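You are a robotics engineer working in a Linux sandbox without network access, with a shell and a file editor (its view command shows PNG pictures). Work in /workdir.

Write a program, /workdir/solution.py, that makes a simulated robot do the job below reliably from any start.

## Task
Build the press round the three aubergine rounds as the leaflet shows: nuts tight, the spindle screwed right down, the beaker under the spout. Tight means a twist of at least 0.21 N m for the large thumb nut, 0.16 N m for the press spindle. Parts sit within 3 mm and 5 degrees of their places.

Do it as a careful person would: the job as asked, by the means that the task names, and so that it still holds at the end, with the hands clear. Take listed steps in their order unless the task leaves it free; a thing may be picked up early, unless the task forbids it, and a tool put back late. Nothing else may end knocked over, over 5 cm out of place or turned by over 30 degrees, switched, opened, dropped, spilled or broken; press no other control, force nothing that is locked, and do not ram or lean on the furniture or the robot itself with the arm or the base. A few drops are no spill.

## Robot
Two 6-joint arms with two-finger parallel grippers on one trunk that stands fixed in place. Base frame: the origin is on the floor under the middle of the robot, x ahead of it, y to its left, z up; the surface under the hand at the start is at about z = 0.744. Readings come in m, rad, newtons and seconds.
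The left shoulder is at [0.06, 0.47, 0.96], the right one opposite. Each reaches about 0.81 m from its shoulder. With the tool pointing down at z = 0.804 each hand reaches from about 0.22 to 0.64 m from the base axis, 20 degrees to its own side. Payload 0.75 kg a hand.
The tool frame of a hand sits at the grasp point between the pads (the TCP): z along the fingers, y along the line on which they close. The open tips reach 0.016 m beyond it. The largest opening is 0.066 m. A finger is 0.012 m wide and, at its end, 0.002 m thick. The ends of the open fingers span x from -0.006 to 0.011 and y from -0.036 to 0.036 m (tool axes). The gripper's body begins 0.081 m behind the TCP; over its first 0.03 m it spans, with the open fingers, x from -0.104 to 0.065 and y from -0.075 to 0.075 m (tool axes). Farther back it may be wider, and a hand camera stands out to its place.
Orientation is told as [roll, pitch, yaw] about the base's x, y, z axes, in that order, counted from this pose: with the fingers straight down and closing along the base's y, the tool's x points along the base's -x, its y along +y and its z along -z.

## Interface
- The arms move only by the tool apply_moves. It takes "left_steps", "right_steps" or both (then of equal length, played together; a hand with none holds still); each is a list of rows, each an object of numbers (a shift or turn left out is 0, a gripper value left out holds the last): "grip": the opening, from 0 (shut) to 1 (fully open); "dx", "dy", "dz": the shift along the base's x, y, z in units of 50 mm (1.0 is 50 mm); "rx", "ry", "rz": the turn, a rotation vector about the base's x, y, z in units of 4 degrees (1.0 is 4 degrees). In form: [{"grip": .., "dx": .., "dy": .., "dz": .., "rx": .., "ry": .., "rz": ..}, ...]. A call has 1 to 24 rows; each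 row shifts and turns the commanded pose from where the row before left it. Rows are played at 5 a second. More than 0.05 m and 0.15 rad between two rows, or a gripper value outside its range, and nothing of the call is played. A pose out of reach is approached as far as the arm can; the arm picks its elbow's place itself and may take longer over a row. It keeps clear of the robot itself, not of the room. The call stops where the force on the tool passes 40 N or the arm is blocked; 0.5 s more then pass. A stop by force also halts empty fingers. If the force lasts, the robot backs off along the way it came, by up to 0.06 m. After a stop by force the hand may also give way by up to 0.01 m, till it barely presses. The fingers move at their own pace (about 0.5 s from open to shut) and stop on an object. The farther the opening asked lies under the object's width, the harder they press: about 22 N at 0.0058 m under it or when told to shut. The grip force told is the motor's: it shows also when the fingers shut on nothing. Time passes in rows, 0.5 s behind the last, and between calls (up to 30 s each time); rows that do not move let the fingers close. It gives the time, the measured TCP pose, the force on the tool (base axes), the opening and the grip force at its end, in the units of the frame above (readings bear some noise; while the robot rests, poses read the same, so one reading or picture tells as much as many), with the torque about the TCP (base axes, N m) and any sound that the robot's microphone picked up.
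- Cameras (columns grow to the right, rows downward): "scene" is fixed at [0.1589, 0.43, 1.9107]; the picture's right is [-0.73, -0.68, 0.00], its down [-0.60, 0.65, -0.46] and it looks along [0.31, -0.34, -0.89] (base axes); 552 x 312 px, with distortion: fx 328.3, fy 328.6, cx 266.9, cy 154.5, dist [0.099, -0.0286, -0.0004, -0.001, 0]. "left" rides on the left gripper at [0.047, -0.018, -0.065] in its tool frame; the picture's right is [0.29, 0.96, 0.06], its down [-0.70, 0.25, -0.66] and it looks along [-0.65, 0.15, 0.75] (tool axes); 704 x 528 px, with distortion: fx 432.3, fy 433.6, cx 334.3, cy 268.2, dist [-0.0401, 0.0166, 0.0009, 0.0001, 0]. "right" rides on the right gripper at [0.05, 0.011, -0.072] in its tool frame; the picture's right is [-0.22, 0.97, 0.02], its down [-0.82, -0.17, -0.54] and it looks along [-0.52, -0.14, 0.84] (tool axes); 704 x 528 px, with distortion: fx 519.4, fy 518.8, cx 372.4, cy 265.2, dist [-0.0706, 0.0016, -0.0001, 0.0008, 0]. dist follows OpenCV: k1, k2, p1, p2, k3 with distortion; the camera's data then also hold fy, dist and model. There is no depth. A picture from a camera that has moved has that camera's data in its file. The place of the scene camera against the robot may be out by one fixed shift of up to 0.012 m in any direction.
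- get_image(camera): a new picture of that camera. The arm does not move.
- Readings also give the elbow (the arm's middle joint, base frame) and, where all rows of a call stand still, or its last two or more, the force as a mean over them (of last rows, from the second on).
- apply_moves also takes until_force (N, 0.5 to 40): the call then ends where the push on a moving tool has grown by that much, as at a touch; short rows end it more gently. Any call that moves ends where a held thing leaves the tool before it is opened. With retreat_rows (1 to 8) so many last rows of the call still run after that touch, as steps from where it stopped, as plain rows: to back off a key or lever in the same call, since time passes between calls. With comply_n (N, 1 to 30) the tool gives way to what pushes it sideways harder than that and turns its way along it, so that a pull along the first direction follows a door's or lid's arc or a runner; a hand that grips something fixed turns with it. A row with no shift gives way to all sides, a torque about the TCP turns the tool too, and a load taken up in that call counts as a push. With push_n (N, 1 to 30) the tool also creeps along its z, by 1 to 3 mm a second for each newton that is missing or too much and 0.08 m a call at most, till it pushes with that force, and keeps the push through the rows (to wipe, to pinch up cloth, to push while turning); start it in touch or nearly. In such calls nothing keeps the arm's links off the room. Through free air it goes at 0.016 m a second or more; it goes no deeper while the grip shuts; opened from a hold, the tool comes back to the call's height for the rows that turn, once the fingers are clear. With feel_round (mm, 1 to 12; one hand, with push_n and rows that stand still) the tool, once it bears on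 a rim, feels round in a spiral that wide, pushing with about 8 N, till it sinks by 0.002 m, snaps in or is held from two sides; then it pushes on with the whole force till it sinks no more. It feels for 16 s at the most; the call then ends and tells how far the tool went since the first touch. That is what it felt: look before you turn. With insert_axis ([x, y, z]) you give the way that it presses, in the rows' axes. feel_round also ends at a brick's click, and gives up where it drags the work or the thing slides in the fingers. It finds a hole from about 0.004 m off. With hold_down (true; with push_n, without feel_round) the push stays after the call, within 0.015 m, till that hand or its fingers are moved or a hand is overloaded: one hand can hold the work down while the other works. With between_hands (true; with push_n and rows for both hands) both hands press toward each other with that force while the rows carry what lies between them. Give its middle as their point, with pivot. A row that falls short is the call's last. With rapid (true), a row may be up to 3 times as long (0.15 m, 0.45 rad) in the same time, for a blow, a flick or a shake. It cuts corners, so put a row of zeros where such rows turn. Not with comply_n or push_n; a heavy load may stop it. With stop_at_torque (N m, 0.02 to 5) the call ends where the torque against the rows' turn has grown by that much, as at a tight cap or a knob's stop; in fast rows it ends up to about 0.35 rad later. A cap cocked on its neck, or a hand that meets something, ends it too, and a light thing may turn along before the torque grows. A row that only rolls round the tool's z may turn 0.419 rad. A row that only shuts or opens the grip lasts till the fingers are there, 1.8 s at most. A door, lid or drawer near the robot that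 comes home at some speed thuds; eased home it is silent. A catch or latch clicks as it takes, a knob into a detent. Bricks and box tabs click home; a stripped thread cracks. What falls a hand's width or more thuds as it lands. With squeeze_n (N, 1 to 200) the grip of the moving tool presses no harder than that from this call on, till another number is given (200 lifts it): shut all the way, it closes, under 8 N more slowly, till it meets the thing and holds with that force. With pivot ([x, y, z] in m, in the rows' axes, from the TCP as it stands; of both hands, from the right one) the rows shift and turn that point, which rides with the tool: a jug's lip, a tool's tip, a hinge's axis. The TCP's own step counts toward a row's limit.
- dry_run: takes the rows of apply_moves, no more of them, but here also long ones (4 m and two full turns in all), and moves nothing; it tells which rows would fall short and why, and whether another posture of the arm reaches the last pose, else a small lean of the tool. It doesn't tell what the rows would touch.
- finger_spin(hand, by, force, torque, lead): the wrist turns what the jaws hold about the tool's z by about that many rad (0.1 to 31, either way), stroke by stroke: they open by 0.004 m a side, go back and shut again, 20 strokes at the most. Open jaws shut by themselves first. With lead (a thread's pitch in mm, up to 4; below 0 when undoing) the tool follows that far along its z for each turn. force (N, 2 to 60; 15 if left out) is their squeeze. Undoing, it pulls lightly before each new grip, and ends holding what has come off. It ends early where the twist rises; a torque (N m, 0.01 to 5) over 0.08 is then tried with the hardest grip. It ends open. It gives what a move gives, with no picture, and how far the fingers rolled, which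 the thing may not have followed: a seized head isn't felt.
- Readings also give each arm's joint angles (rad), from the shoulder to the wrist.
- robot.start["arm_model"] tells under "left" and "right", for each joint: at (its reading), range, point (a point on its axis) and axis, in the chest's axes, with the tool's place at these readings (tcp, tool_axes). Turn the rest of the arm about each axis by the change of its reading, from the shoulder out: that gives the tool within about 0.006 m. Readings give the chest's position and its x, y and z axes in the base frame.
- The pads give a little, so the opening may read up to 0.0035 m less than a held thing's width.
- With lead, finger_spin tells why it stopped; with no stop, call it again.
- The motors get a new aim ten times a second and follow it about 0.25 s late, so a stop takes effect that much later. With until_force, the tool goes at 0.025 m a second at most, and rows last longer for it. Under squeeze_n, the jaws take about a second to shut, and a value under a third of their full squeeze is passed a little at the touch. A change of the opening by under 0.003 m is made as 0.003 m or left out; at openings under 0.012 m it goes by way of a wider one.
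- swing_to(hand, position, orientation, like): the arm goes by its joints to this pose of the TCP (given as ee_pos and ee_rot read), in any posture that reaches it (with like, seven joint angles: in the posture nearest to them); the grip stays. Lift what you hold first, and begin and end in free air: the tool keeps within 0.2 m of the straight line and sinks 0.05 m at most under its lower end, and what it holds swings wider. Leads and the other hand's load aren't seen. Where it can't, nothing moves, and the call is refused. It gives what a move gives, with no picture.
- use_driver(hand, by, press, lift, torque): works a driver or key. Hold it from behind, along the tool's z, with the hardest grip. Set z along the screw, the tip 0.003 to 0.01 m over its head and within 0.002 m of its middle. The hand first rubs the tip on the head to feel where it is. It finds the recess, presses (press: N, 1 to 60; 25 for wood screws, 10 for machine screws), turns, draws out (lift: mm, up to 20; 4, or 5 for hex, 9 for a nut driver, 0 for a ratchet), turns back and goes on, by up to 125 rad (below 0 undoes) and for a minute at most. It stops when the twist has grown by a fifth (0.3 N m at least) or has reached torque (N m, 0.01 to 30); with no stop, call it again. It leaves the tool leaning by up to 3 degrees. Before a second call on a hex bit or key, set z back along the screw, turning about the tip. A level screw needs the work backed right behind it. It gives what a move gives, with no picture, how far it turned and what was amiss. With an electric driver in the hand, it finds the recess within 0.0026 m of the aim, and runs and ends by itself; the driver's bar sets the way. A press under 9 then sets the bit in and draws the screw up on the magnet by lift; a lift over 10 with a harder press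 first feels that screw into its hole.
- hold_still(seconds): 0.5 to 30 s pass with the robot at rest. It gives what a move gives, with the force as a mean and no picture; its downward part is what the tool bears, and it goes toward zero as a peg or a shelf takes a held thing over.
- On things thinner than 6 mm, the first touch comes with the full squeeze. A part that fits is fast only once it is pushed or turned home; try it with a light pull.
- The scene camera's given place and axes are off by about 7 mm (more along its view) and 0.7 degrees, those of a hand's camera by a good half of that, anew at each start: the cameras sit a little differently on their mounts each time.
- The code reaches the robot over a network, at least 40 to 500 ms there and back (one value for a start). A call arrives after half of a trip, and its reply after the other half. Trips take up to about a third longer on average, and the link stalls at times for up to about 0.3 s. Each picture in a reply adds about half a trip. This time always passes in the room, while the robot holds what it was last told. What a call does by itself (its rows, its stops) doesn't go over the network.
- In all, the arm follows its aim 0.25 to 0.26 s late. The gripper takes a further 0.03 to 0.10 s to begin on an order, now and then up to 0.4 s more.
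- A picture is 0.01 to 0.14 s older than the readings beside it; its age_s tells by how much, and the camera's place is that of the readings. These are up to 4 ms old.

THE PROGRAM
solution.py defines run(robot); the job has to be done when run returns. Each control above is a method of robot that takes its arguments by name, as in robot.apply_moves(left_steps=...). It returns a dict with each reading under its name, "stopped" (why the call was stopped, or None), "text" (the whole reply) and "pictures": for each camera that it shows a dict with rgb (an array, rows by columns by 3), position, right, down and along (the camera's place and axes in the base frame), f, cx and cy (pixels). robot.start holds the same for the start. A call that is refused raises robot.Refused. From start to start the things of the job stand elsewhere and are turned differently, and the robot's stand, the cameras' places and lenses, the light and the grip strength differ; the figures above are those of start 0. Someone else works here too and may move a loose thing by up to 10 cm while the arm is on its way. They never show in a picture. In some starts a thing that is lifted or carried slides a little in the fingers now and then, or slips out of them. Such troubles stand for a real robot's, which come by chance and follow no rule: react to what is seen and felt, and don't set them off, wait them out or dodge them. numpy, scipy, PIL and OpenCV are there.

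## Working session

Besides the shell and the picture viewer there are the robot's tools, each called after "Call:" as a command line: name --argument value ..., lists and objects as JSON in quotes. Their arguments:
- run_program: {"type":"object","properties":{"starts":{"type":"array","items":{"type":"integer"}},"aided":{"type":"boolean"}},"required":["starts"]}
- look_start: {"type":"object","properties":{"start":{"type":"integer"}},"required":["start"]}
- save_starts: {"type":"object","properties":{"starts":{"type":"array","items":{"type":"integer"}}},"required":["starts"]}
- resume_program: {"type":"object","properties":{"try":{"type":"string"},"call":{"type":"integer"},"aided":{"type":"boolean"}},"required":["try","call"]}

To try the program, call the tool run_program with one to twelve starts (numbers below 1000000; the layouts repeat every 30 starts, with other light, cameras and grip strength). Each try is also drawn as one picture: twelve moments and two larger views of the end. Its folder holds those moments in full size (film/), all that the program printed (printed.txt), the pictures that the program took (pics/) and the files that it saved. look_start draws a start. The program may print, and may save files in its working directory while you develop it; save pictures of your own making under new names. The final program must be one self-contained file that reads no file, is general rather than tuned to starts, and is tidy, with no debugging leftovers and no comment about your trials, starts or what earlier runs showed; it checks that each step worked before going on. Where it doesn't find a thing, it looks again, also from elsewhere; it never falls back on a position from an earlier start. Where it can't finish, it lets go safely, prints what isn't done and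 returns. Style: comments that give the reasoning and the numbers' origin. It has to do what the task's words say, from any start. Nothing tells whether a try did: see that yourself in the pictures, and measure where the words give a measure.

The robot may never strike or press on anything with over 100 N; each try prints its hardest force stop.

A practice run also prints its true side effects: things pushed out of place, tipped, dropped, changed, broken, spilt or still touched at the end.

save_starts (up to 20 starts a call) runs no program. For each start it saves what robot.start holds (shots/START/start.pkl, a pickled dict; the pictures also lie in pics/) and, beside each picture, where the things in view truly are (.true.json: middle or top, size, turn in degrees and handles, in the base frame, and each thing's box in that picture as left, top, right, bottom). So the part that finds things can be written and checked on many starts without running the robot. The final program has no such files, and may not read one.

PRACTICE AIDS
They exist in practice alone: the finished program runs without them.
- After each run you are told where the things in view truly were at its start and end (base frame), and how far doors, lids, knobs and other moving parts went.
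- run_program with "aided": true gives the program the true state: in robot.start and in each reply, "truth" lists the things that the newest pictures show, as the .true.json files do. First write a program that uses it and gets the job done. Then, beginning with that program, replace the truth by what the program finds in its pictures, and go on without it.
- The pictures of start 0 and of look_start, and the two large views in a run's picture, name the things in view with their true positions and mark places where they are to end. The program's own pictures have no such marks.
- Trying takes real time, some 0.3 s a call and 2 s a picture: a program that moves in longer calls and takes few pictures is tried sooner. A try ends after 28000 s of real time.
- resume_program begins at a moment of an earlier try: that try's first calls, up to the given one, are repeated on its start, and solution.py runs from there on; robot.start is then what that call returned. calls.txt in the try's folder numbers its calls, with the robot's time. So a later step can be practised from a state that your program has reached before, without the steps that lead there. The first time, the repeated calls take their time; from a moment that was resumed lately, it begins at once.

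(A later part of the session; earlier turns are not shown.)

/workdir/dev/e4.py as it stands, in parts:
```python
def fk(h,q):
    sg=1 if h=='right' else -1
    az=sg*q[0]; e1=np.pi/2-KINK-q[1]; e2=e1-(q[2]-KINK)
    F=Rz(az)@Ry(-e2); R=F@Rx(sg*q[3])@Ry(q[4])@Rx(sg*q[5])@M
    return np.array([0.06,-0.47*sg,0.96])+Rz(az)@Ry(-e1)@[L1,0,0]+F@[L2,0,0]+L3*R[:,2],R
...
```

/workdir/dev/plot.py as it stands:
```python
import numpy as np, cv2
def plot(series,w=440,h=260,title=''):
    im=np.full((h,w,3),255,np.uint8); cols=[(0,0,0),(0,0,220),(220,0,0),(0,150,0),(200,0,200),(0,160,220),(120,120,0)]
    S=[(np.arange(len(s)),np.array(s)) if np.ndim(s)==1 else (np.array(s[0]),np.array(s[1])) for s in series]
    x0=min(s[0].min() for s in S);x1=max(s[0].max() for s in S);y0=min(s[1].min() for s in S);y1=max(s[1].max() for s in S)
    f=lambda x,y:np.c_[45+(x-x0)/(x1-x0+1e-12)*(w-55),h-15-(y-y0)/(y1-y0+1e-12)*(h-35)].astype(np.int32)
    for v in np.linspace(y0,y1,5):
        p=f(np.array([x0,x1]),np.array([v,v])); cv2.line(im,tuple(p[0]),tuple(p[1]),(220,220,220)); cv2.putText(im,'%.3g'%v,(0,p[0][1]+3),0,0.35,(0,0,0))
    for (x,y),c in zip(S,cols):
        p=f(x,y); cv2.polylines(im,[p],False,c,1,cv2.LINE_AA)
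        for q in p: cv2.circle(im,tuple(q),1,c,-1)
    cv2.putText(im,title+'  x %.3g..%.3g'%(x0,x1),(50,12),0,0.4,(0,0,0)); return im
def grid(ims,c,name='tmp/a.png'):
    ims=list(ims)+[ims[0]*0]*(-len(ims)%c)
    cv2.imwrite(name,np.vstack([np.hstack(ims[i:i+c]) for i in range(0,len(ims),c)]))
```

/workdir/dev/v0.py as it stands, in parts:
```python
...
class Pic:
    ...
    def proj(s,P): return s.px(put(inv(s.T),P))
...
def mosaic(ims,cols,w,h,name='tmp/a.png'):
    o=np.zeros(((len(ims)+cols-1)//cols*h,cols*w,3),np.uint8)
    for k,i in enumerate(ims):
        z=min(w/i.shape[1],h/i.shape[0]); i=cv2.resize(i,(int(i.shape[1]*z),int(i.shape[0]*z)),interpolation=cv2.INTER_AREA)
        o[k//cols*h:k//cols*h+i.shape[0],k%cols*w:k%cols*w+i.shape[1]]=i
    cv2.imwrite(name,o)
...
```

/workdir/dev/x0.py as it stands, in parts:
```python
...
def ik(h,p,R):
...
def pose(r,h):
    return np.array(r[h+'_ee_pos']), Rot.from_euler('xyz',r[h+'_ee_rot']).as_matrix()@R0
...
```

View /workdir/tmp/a.png

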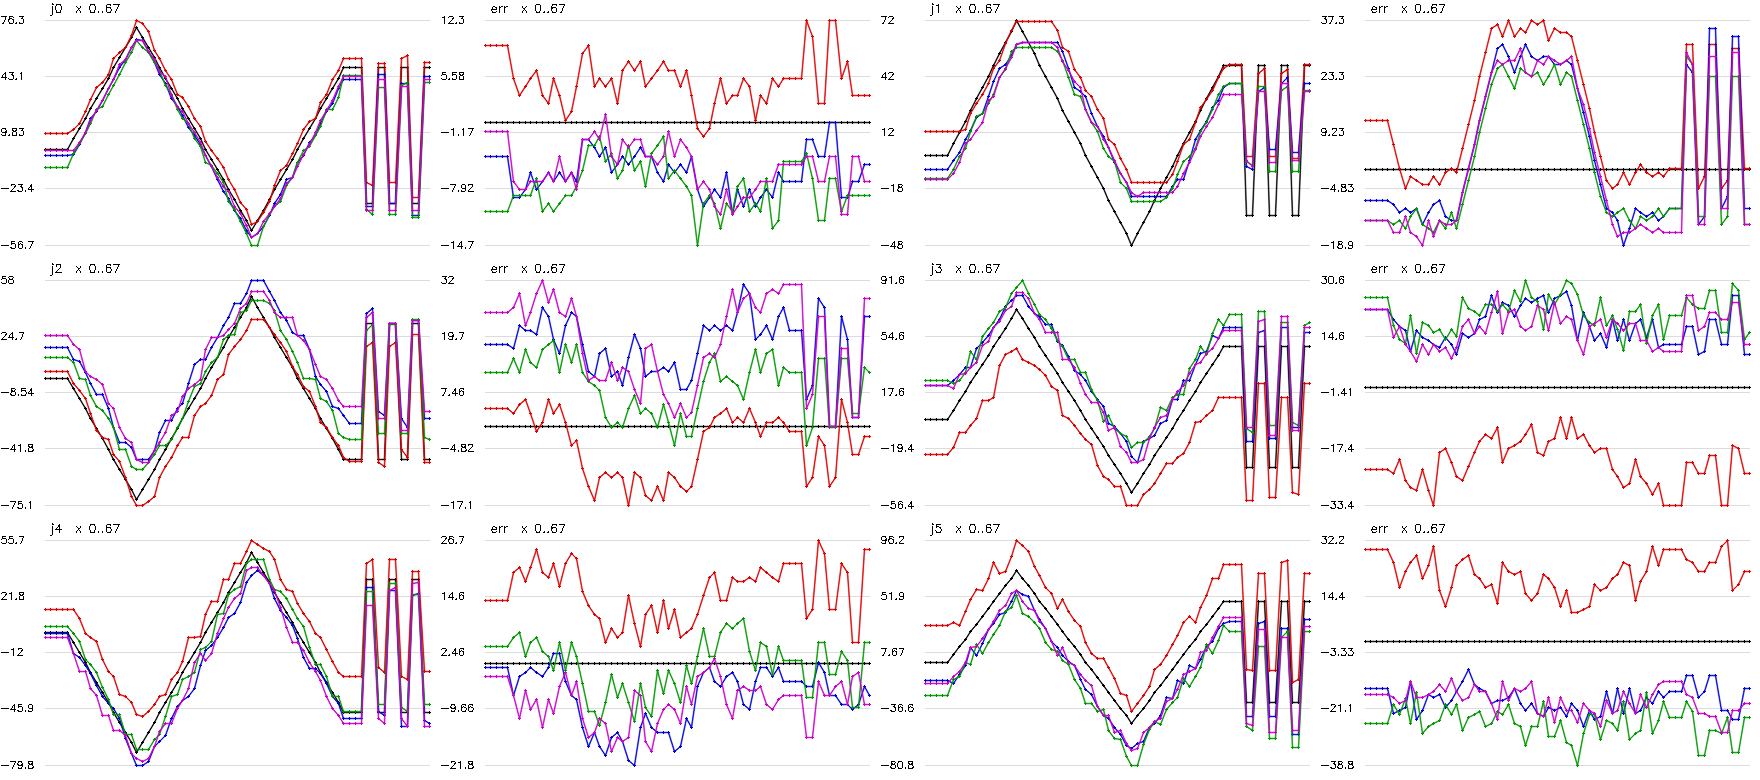

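```bash
cd /workdir; python3 - <<'EOF'
import sys,pickle; sys.path.insert(0,'dev')
from plot import *
from x0 import *
exec(open('dev/e4.py').read())
np.set_printoptions(precision=1,suppress=True,linewidth=200)
ims=[]
DD=[pickle.load(open(f'runs/010_start{s}/steps.pkl','rb')) for s in (11,5)]
for j in range(6):
    S=[];E=[]
    for D in DD:
      for h in('left','right'):
        c=np.array([d['cmd'][h][j] for d in D]); m=np.array([ik(h,*pose(d['r'],h))[j] for d in D]); m2=np.array([np.delete(d['r'][h+'_joint angles'],2)[j] for d in D])
        if not S: S.append(c*0); E.append(c*0)
        E.append((m-c)*1000)
        S.append([np.r_[pose(d['r'],h)[0]-fk(h,d['cmd'][h])[0],Rot.from_matrix(pose(d['r'],h)[1]@fk(h,d['cmd'][h])[1].T).as_rotvec()][j]*1000 for d in D])
        print(j,h,((m-m2)*1000).mean().round(1),((m-m2)*1000).std().round(1),end='; ')
    ims+=[plot(S,title=f'cart err {j}'),plot(E,title=f'err j{j}')]
grid(ims,4)
EOF
```

```text
0 left 0.2 0.7; 0 right -0.1 0.7; 0 left -0.1 0.8; 0 right 0.0 0.7; 1 left -1.8 0.6; 1 right -2.0 0.7; 1 left -1.9 0.7; 1 right -1.9 0.8; 2 left 2.3 0.9; 2 right 2.6 1.1; 2 left 2.3 0.9; 2 right 2.7 1.4; 3 left -0.9 1.2; 3 right -1.0 1.3; 3 left -0.2 1.1; 3 right -0.9 1.2; 4 left -1.2 1.1; 4 right -1.2 1.2; 4 left -1.1 1.1; 4 right -1.3 1.2; 5 left 1.4 1.6; 5 right 1.5 1.3; 5 left 1.1 1.3; 5 right 1.5 1.4; 
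```

View /workdir/tmp/a.png

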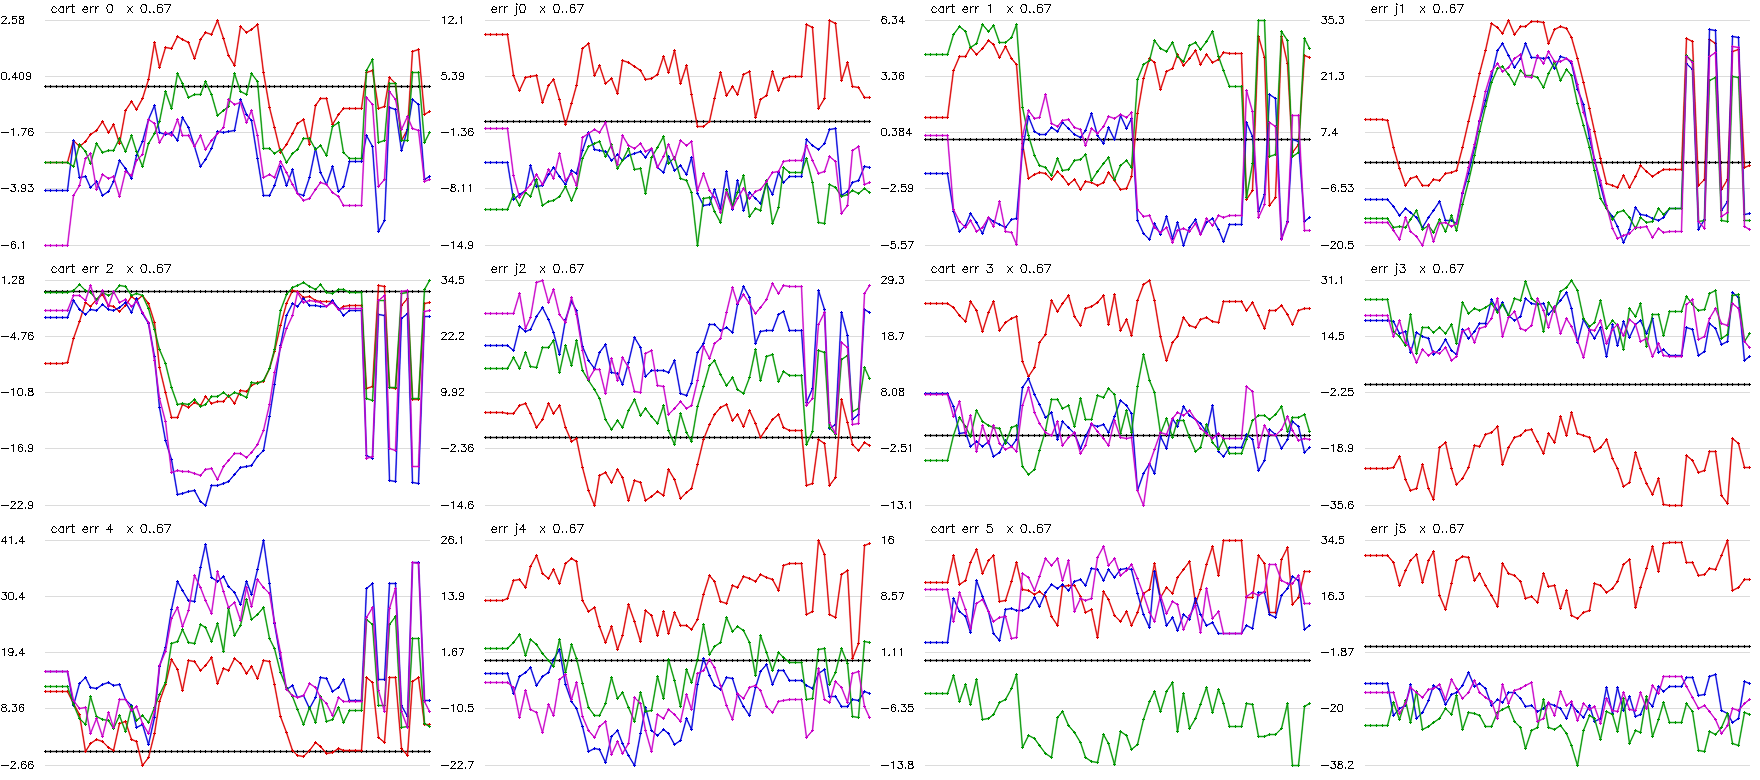

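```bash
cd /workdir
mkdir -p src; cat > src/10_geometry.py <<'EOF'
import itertools

import cv2
import numpy as np
from scipy.optimize import least_squares
from scipy.spatial.transform import Rotation

MM = 0.001
DEG = np.pi / 180
EX, EY, UP = np.eye(3)


# ---------------------------------------------------------------- geometry

def frame(R=None, p=(0, 0, 0)):
    T = np.eye(4)
    if R is not None:
        T[:3, :3] = R
    T[:3, 3] = p
    return T


def shift(x=0.0, y=0.0, z=0.0):
    return frame(None, (x, y, z))


def rot(v):
    return cv2.Rodrigues(np.array(v, float))[0]


def rotvec(R):
    return Rotation.from_matrix(R[:3, :3]).as_rotvec()


def turn(axis, angle):
    return frame(rot(np.multiply(axis, angle)))


def inv(T):
    return frame(T[:3, :3].T, -T[:3, :3].T @ T[:3, 3])


def put(T, points):
    return np.asarray(points, float) @ T[:3, :3].T + T[:3, 3]


def nudged(T, x):
    """T shifted by x[:3] and turned by x[3:] about its own origin, in the outer axes."""
    return frame(rot(x[3:6]) @ T[:3, :3], T[:3, 3] + x[:3])


def gap(A, B):
    """The nudge that takes B to A."""
    return np.r_[A[:3, 3] - B[:3, 3], rotvec(A[:3, :3] @ B[:3, :3].T)]


def norm(v):
    return np.linalg.norm(v, axis=-1)


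def unit(v):
    return v / (np.linalg.norm(v, axis=-1, keepdims=True) + 1e-12)


def dot(a, b):
    return (a * b).sum(-1, keepdims=True)


def heading(v):
    return np.arctan2(v[1], v[0])


def wrap(angle, period=2 * np.pi):
    return (angle + period / 2) % period - period / 2


def angle_between(a, b):
    return np.arctan2(norm(np.cross(a, b)), a @ b)


def ngon(n, apothem):
    a = (np.arange(n) - 0.5) * 2 * np.pi / n
    return np.c_[np.cos(a), np.sin(a)] * apothem / np.cos(np.pi / n)


class Shape:
    """Convex solids and the edges that a camera sees of them. Built in mm, kept in m."""

    def __init__(self, step=2.5):
        self.step = step
        self.rows = np.zeros((0, 15))
        self.solids = []
        self.corners = []

    def count(self, length):
        return max(1, round(length / self.step))

    def _add(self, points, tangent, face_a, face_b, bevel, radius, weight):
        n = len(points)
        axes = [np.broadcast_to(v, (n, 3)) for v in (tangent, face_a, face_b)]
        rest = np.tile([bevel * MM, radius * MM, weight], (n, 1))
        self.rows = np.r_[self.rows, np.hstack([points * MM, *axes, rest])]

    def line(self, a, b, face_a=UP, face_b=UP, bevel=0, weight=1, radius=0):
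        a, b = np.array(a, float), np.array(b, float)
        n = self.count(norm(b - a))
        points = a + np.outer((np.arange(n) + 0.5) / n, b - a)
        self._add(points, unit(b - a), face_a, face_b, bevel, radius, weight)
        return self

    def circle(self, r, z, at=(0, 0), face=1, wall=0, bevel=0, weight=1):
        """A round edge of an upper (face 1) or lower face; its wall looks out (1), in (-1) or isn't seen."""
        n = max(20, self.count(2 * np.pi * r))
        a = np.arange(n) * 2 * np.pi / n
        out = np.c_[np.cos(a), np.sin(a), 0 * a]
        self._add(out * r + [*at, z], np.cross(UP, out), UP * face, out * wall if wall else UP * face,
                  bevel, 0, weight)
        return self

    def loft(self, low, high, bevel=0, top=1, foot=1, sides=1):
        """The solid between two level polygons; top, foot and sides weigh its edges."""
        low, high = np.array(low, float), np.array(high, float)
        walls = unit(np.cross(np.roll(low, -1, 0) - low, high - low))
        planes = np.c_[np.r_[walls, [UP, -UP]], np.r_[dot(walls, low)[:, 0], high[0, 2], -low[0, 2]] * MM]
        self.solids.append(planes)
        self.corners.append(np.r_[low, high] * MM)
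        for i in range(len(low)):
            if top:
                self.line(high[i - 1], high[i], UP, walls[i - 1], bevel, top)
            if foot:
                self.line(low[i - 1], low[i], -UP, walls[i - 1], bevel, foot)
            if sides:
                self.line(low[i], high[i], walls[i - 1], walls[i], bevel, sides)
        return self

    def prism(self, outline, z0, z1, **edges):
        return self.loft([(*p, z0) for p in outline], [(*p, z1) for p in outline], **edges)

    def box(self, x, y, z, **edges):
        return self.prism(rectangle(x, y), *z, **edges)

    def block(self, x, y, z):
        return self.box(x, y, z, top=0, foot=0, sides=0)

    def cylinder(self, r, z0, z1, at=(0, 0), bevel=0, top=1, foot=1, sides=1):
        self.prism(ngon(16, r * 0.99) + at, z0, z1, top=0, foot=0, sides=0)
        if top:
            self.circle(r, z1, at, 1, 1, bevel, top)
        if foot:
            self.circle(r, z0, at, -1, 1, bevel, foot)
        if sides:
            for side in (1, -1):
                self.line([*at, z0], [*at, z1], weight=sides, radius=side * r)
        return self

    def edges(self, eye):
        """Edge points as seen from eye, their tangents and weights (0 where they face away)."""
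        P, T, A, B = (self.rows[:, i:i + 3] for i in (0, 3, 6, 9))
        bevel, radius = self.rows[:, 12:13], self.rows[:, 13:14]
        sight = eye - P
        sees_a, sees_b = dot(sight, A) > 0, dot(sight, B) > 0
        across = sight - T * dot(sight, T)
        far = norm(across)[:, None] + 1e-9
        aside = np.cross(T, across) / far
        # A rounded edge shows its middle as a crease, but its grazing line as an outline.
        middle = unit(A + B)
        out = np.where(sees_a & sees_b, middle, aside * np.sign(dot(aside, middle)))
        P = P + bevel * (out - (A + B) / (1 + dot(A, B)))
        # The outline of a round wall is where the sight grazes it.
        k = np.clip(radius / far, -0.99, 0.99)
        P = P + radius * (aside * np.sqrt(1 - k * k) + across / far * k)
        soft = sees_a & sees_b & (bevel > 0.8 * MM)
        weight = (sees_a | sees_b | (radius != 0)) * np.where(soft, 0.25, 1.0)
        return P, T, weight[:, 0] * self.rows[:, 14]

    def hides(self, points, eye, grow):
        """Which of the points lie behind this shape, grown by so much, as seen from eye."""
        hidden = np.zeros(len(points), bool)
        ray = unit(points - eye)
        for planes, corners in zip(self.solids, self.corners):
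            middle = corners.mean(0)
            reach = norm(corners - middle).max() + abs(grow)
            near = np.flatnonzero((middle - eye) @ (middle - eye) - (ray @ (middle - eye)) ** 2 < reach ** 2)
            if len(near):
                a = points[near] @ planes[:, :3].T - planes[:, 3] - grow
                b = eye @ planes[:, :3].T - planes[:, 3] - grow
                t = a / (a - b + 1e-12)
                enter = np.where(a > 0, np.where(b > 0, 2, t), 0).max(1)
                leave = np.where((a <= 0) & (b > 0), t, 1).min(1)
                hidden[near] |= enter < leave
        return hidden


def rectangle(x, y):
    (x0, x1), (y0, y1) = sorted(x), sorted(y)
    return [(x0, y0), (x1, y0), (x1, y1), (x0, y1)]
EOF
cat > /tmp/t.py <<'EOF'
import sys,pickle; sys.path.insert(0,'dev')
from v0 import *
from x0 import pose
acc={}
for s in range(30):
    d=pickle.load(open(f'shots/{s}/start.pkl','rb'))
    for h in('left','right'):
        p=Pic(d['pictures'][h]); t,R=pose(d,h); p.T=inv(frame(R,t))@p.T
        for g in(1,-1):
            X,Z=np.meshgrid(np.arange(-30,30,.15),np.arange(25,-45,-.15)); G=np.stack([X,X*0+33*g,Z],-1)*.001
            acc.setdefault((h,g),[]).append(cv2.remap(p.rgb,p.proj(G).astype(np.float32),None,cv2.INTER_LINEAR))
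ims=[]
for k,v in acc.items():
    for im in (np.clip(np.median(v,0)*1.5,0,255).astype(np.uint8)[...,::-1].copy(),):
        for a in range(-30,31,10): cv2.line(im,(int((a+30)/.15),0),(int((a+30)/.15),999),(0,255,0))
        for a in range(20,-45,-10): cv2.line(im,(0,int((25-a)/.15)),(999,int((25-a)/.15)),(0,255,0))
        ims.append(im)
L=pickle.load(open('runs/010_start11/log.pkl','rb'))
for k,pl in((0,'xz'),(6,'yz'),(5,'yz'),(4,'xz2')):
    l=L[k]; p=Pic(l['pic']); t,R=pose(l['r'],'left'); p.T=inv(frame(R,t))@p.T
    A,Z=np.meshgrid(np.arange(-120,80,.5),np.arange(40,-193,-.5))
    G=np.stack({'xz':[A,A*0-40,Z],'xz2':[A,A*0,Z],'yz':[A*0,A+20,Z]}[pl],-1)*.001
    im=cv2.remap(p.rgb,p.proj(G).astype(np.float32),None,cv2.INTER_CUBIC); im=(255*(im/255)**.55).astype(np.uint8)[...,::-1].copy()
    for a in range(-120,81,20):
      for b in range(40,-193,-20): cv2.circle(im,(int((a+120)/.5),int((40-b)/.5)),1,(0,255,0),-1)
    ims.append(im)
mosaic(ims,4,400,467)
EOF
python3 /tmp/t.py
```

```text
(no output)
```

View /workdir/tmp/a.png

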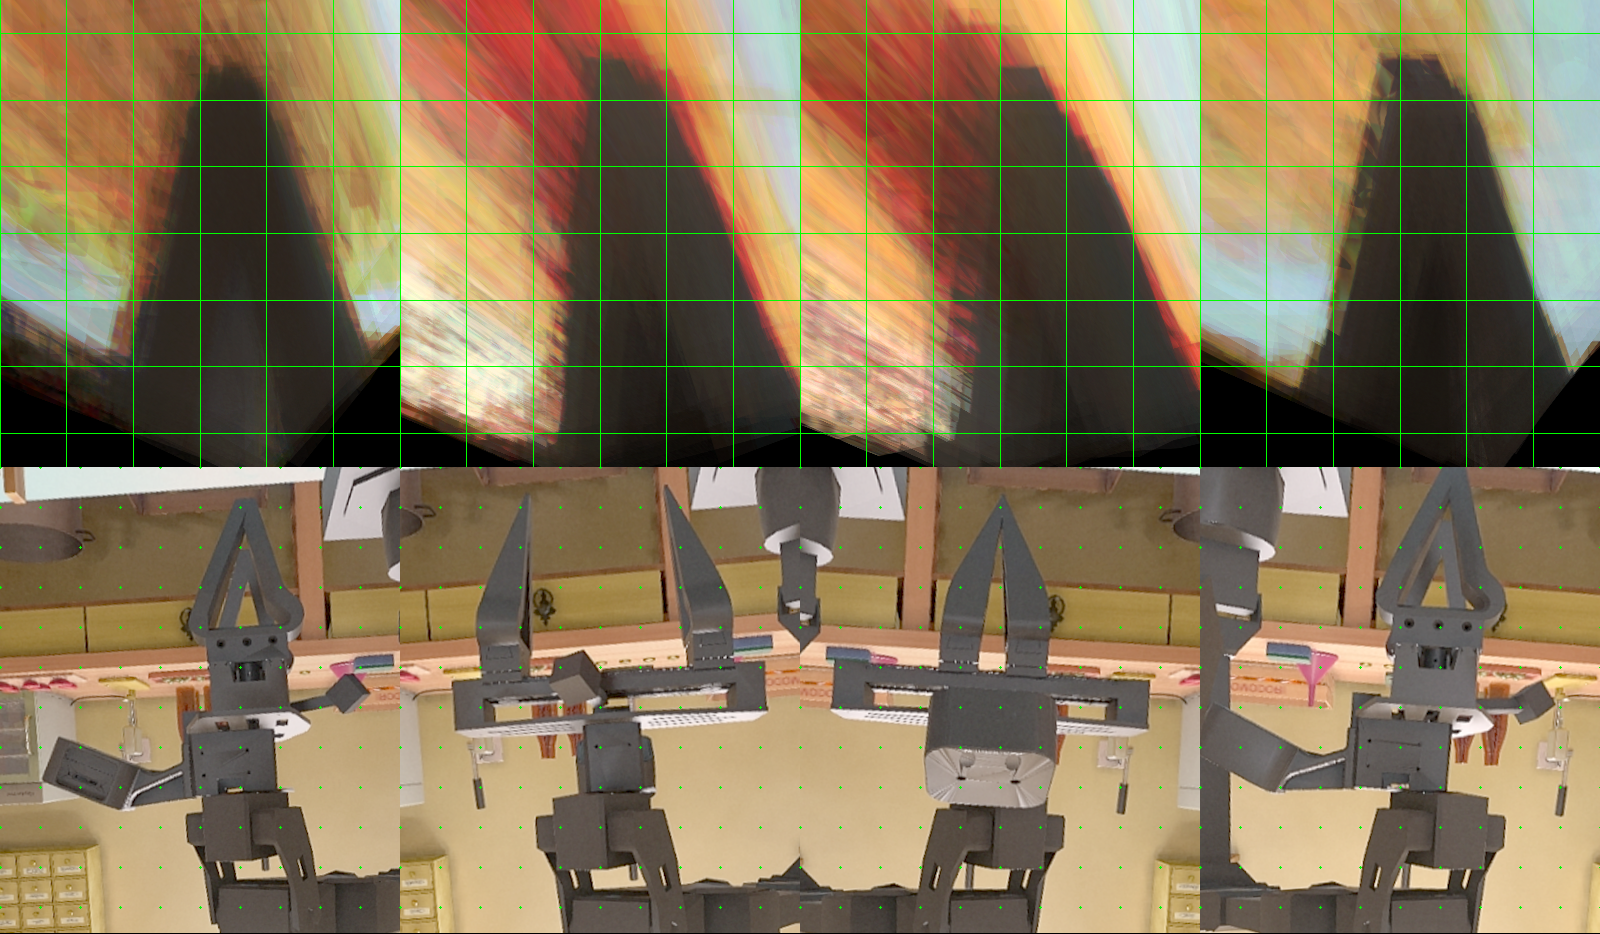

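```bash
cd /workdir; ls; ls dev src runs; cat src/10_geometry.py
```

```text
dev
pics
runs
shots
solution.py
src
start0
tile.py
tmp
dev:
e1.py
e2.py
e3.py
e4.py
m1.py
m2.py
plot.py
v0.py
x0.py

runs:
002_start0
004_start0
005_start0
006_start2
006_start3
006_start9
008_start2
009_start11
010_start11
010_start5

src:
10_geometry.py
import itertools

import cv2
import numpy as np
from scipy.optimize import least_squares
from scipy.spatial.transform import Rotation

MM = 0.001
DEG = np.pi / 180
EX, EY, UP = np.eye(3)


# ---------------------------------------------------------------- geometry

def frame(R=None, p=(0, 0, 0)):
    T = np.eye(4)
    if R is not None:
        T[:3, :3] = R
    T[:3, 3] = p
    return T


def shift(x=0.0, y=0.0, z=0.0):
    return frame(None, (x, y, z))


def rot(v):
    return cv2.Rodrigues(np.array(v, float))[0]


def rotvec(R):
    return Rotation.from_matrix(R[:3, :3]).as_rotvec()


def turn(axis, angle):
    return frame(rot(np.multiply(axis, angle)))


def inv(T):
    return frame(T[:3, :3].T, -T[:3, :3].T @ T[:3, 3])


def put(T, points):
    return np.asarray(points, float) @ T[:3, :3].T + T[:3, 3]


def nudged(T, x):
    """T shifted by x[:3] and turned by x[3:] about its own origin, in the outer axes."""
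    return frame(rot(x[3:6]) @ T[:3, :3], T[:3, 3] + x[:3])


def gap(A, B):
    """The nudge that takes B to A."""
    return np.r_[A[:3, 3] - B[:3, 3], rotvec(A[:3, :3] @ B[:3, :3].T)]


def norm(v):
    return np.linalg.norm(v, axis=-1)


def unit(v):
    return v / (np.linalg.norm(v, axis=-1, keepdims=True) + 1e-12)


def dot(a, b):
    return (a * b).sum(-1, keepdims=True)


def heading(v):
    return np.arctan2(v[1], v[0])


def wrap(angle, period=2 * np.pi):
    return (angle + period / 2) % period - period / 2


def angle_between(a, b):
    return np.arctan2(norm(np.cross(a, b)), a @ b)


def ngon(n, apothem):
    a = (np.arange(n) - 0.5) * 2 * np.pi / n
    return np.c_[np.cos(a), np.sin(a)] * apothem / np.cos(np.pi / n)


class Shape:
    """Convex solids and the edges that a camera sees of them. Built in mm, kept in m."""

    def __init__(self, step=2.5):
        self.step = step
        self.rows = np.zeros((0, 15))
        self.solids = []
        self.corners = []

    def count(self, length):
        return max(1, round(length / self.step))

    def _add(self, points, tangent, face_a, face_b, bevel, radius, weight):
        n = len(points)
        axes = [np.broadcast_to(v, (n, 3)) for v in (tangent, face_a, face_b)]
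        rest = np.tile([bevel * MM, radius * MM, weight], (n, 1))
        self.rows = np.r_[self.rows, np.hstack([points * MM, *axes, rest])]

    def line(self, a, b, face_a=UP, face_b=UP, bevel=0, weight=1, radius=0):
        a, b = np.array(a, float), np.array(b, float)
        n = self.count(norm(b - a))
        points = a + np.outer((np.arange(n) + 0.5) / n, b - a)
        self._add(points, unit(b - a), face_a, face_b, bevel, radius, weight)
        return self

    def circle(self, r, z, at=(0, 0), face=1, wall=0, bevel=0, weight=1):
        """A round edge of an upper (face 1) or lower face; its wall looks out (1), in (-1) or isn't seen."""
        n = max(20, self.count(2 * np.pi * r))
        a = np.arange(n) * 2 * np.pi / n
        out = np.c_[np.cos(a), np.sin(a), 0 * a]
        self._add(out * r + [*at, z], np.cross(UP, out), UP * face, out * wall if wall else UP * face,
                  bevel, 0, weight)
        return self

    def loft(self, low, high, bevel=0, top=1, foot=1, sides=1):
        """The solid between two level polygons; top, foot and sides weigh its edges."""
        low, high = np.array(low, float), np.array(high, float)
        walls = unit(np.cross(np.roll(low, -1, 0) - low, high - low))
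        planes = np.c_[np.r_[walls, [UP, -UP]], np.r_[dot(walls, low)[:, 0], high[0, 2], -low[0, 2]] * MM]
        self.solids.append(planes)
        self.corners.append(np.r_[low, high] * MM)
        for i in range(len(low)):
            if top:
                self.line(high[i - 1], high[i], UP, walls[i - 1], bevel, top)
            if foot:
                self.line(low[i - 1], low[i], -UP, walls[i - 1], bevel, foot)
            if sides:
                self.line(low[i], high[i], walls[i - 1], walls[i], bevel, sides)
        return self

    def prism(self, outline, z0, z1, **edges):
        return self.loft([(*p, z0) for p in outline], [(*p, z1) for p in outline], **edges)

    def box(self, x, y, z, **edges):
        return self.prism(rectangle(x, y), *z, **edges)

    def block(self, x, y, z):
        return self.box(x, y, z, top=0, foot=0, sides=0)

    def cylinder(self, r, z0, z1, at=(0, 0), bevel=0, top=1, foot=1, sides=1):
        self.prism(ngon(16, r * 0.99) + at, z0, z1, top=0, foot=0, sides=0)
        if top:
            self.circle(r, z1, at, 1, 1, bevel, top)
        if foot:
            self.circle(r, z0, at, -1, 1, bevel, foot)
        if sides:
            for side in (1, -1):
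                self.line([*at, z0], [*at, z1], weight=sides, radius=side * r)
        return self

    def edges(self, eye):
        """Edge points as seen from eye, their tangents and weights (0 where they face away)."""
        P, T, A, B = (self.rows[:, i:i + 3] for i in (0, 3, 6, 9))
        bevel, radius = self.rows[:, 12:13], self.rows[:, 13:14]
        sight = eye - P
        sees_a, sees_b = dot(sight, A) > 0, dot(sight, B) > 0
        across = sight - T * dot(sight, T)
        far = norm(across)[:, None] + 1e-9
        aside = np.cross(T, across) / far
        # A rounded edge shows its middle as a crease, but its grazing line as an outline.
        middle = unit(A + B)
        out = np.where(sees_a & sees_b, middle, aside * np.sign(dot(aside, middle)))
        P = P + bevel * (out - (A + B) / (1 + dot(A, B)))
        # The outline of a round wall is where the sight grazes it.
        k = np.clip(radius / far, -0.99, 0.99)
        P = P + radius * (aside * np.sqrt(1 - k * k) + across / far * k)
        soft = sees_a & sees_b & (bevel > 0.8 * MM)
        weight = (sees_a | sees_b | (radius != 0)) * np.where(soft, 0.25, 1.0)
        return P, T, weight[:, 0] * self.rows[:, 14]

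    def hides(self, points, eye, grow):
        """Which of the points lie behind this shape, grown by so much, as seen from eye."""
        hidden = np.zeros(len(points), bool)
        ray = unit(points - eye)
        for planes, corners in zip(self.solids, self.corners):
            middle = corners.mean(0)
            reach = norm(corners - middle).max() + abs(grow)
            near = np.flatnonzero((middle - eye) @ (middle - eye) - (ray @ (middle - eye)) ** 2 < reach ** 2)
            if len(near):
                a = points[near] @ planes[:, :3].T - planes[:, 3] - grow
                b = eye @ planes[:, :3].T - planes[:, 3] - grow
                t = a / (a - b + 1e-12)
                enter = np.where(a > 0, np.where(b > 0, 2, t), 0).max(1)
                leave = np.where((a <= 0) & (b > 0), t, 1).min(1)
                hidden[near] |= enter < leave
        return hidden


def rectangle(x, y):
    (x0, x1), (y0, y1) = sorted(x), sorted(y)
    return [(x0, y0), (x1, y0), (x1, y1), (x0, y1)]
```

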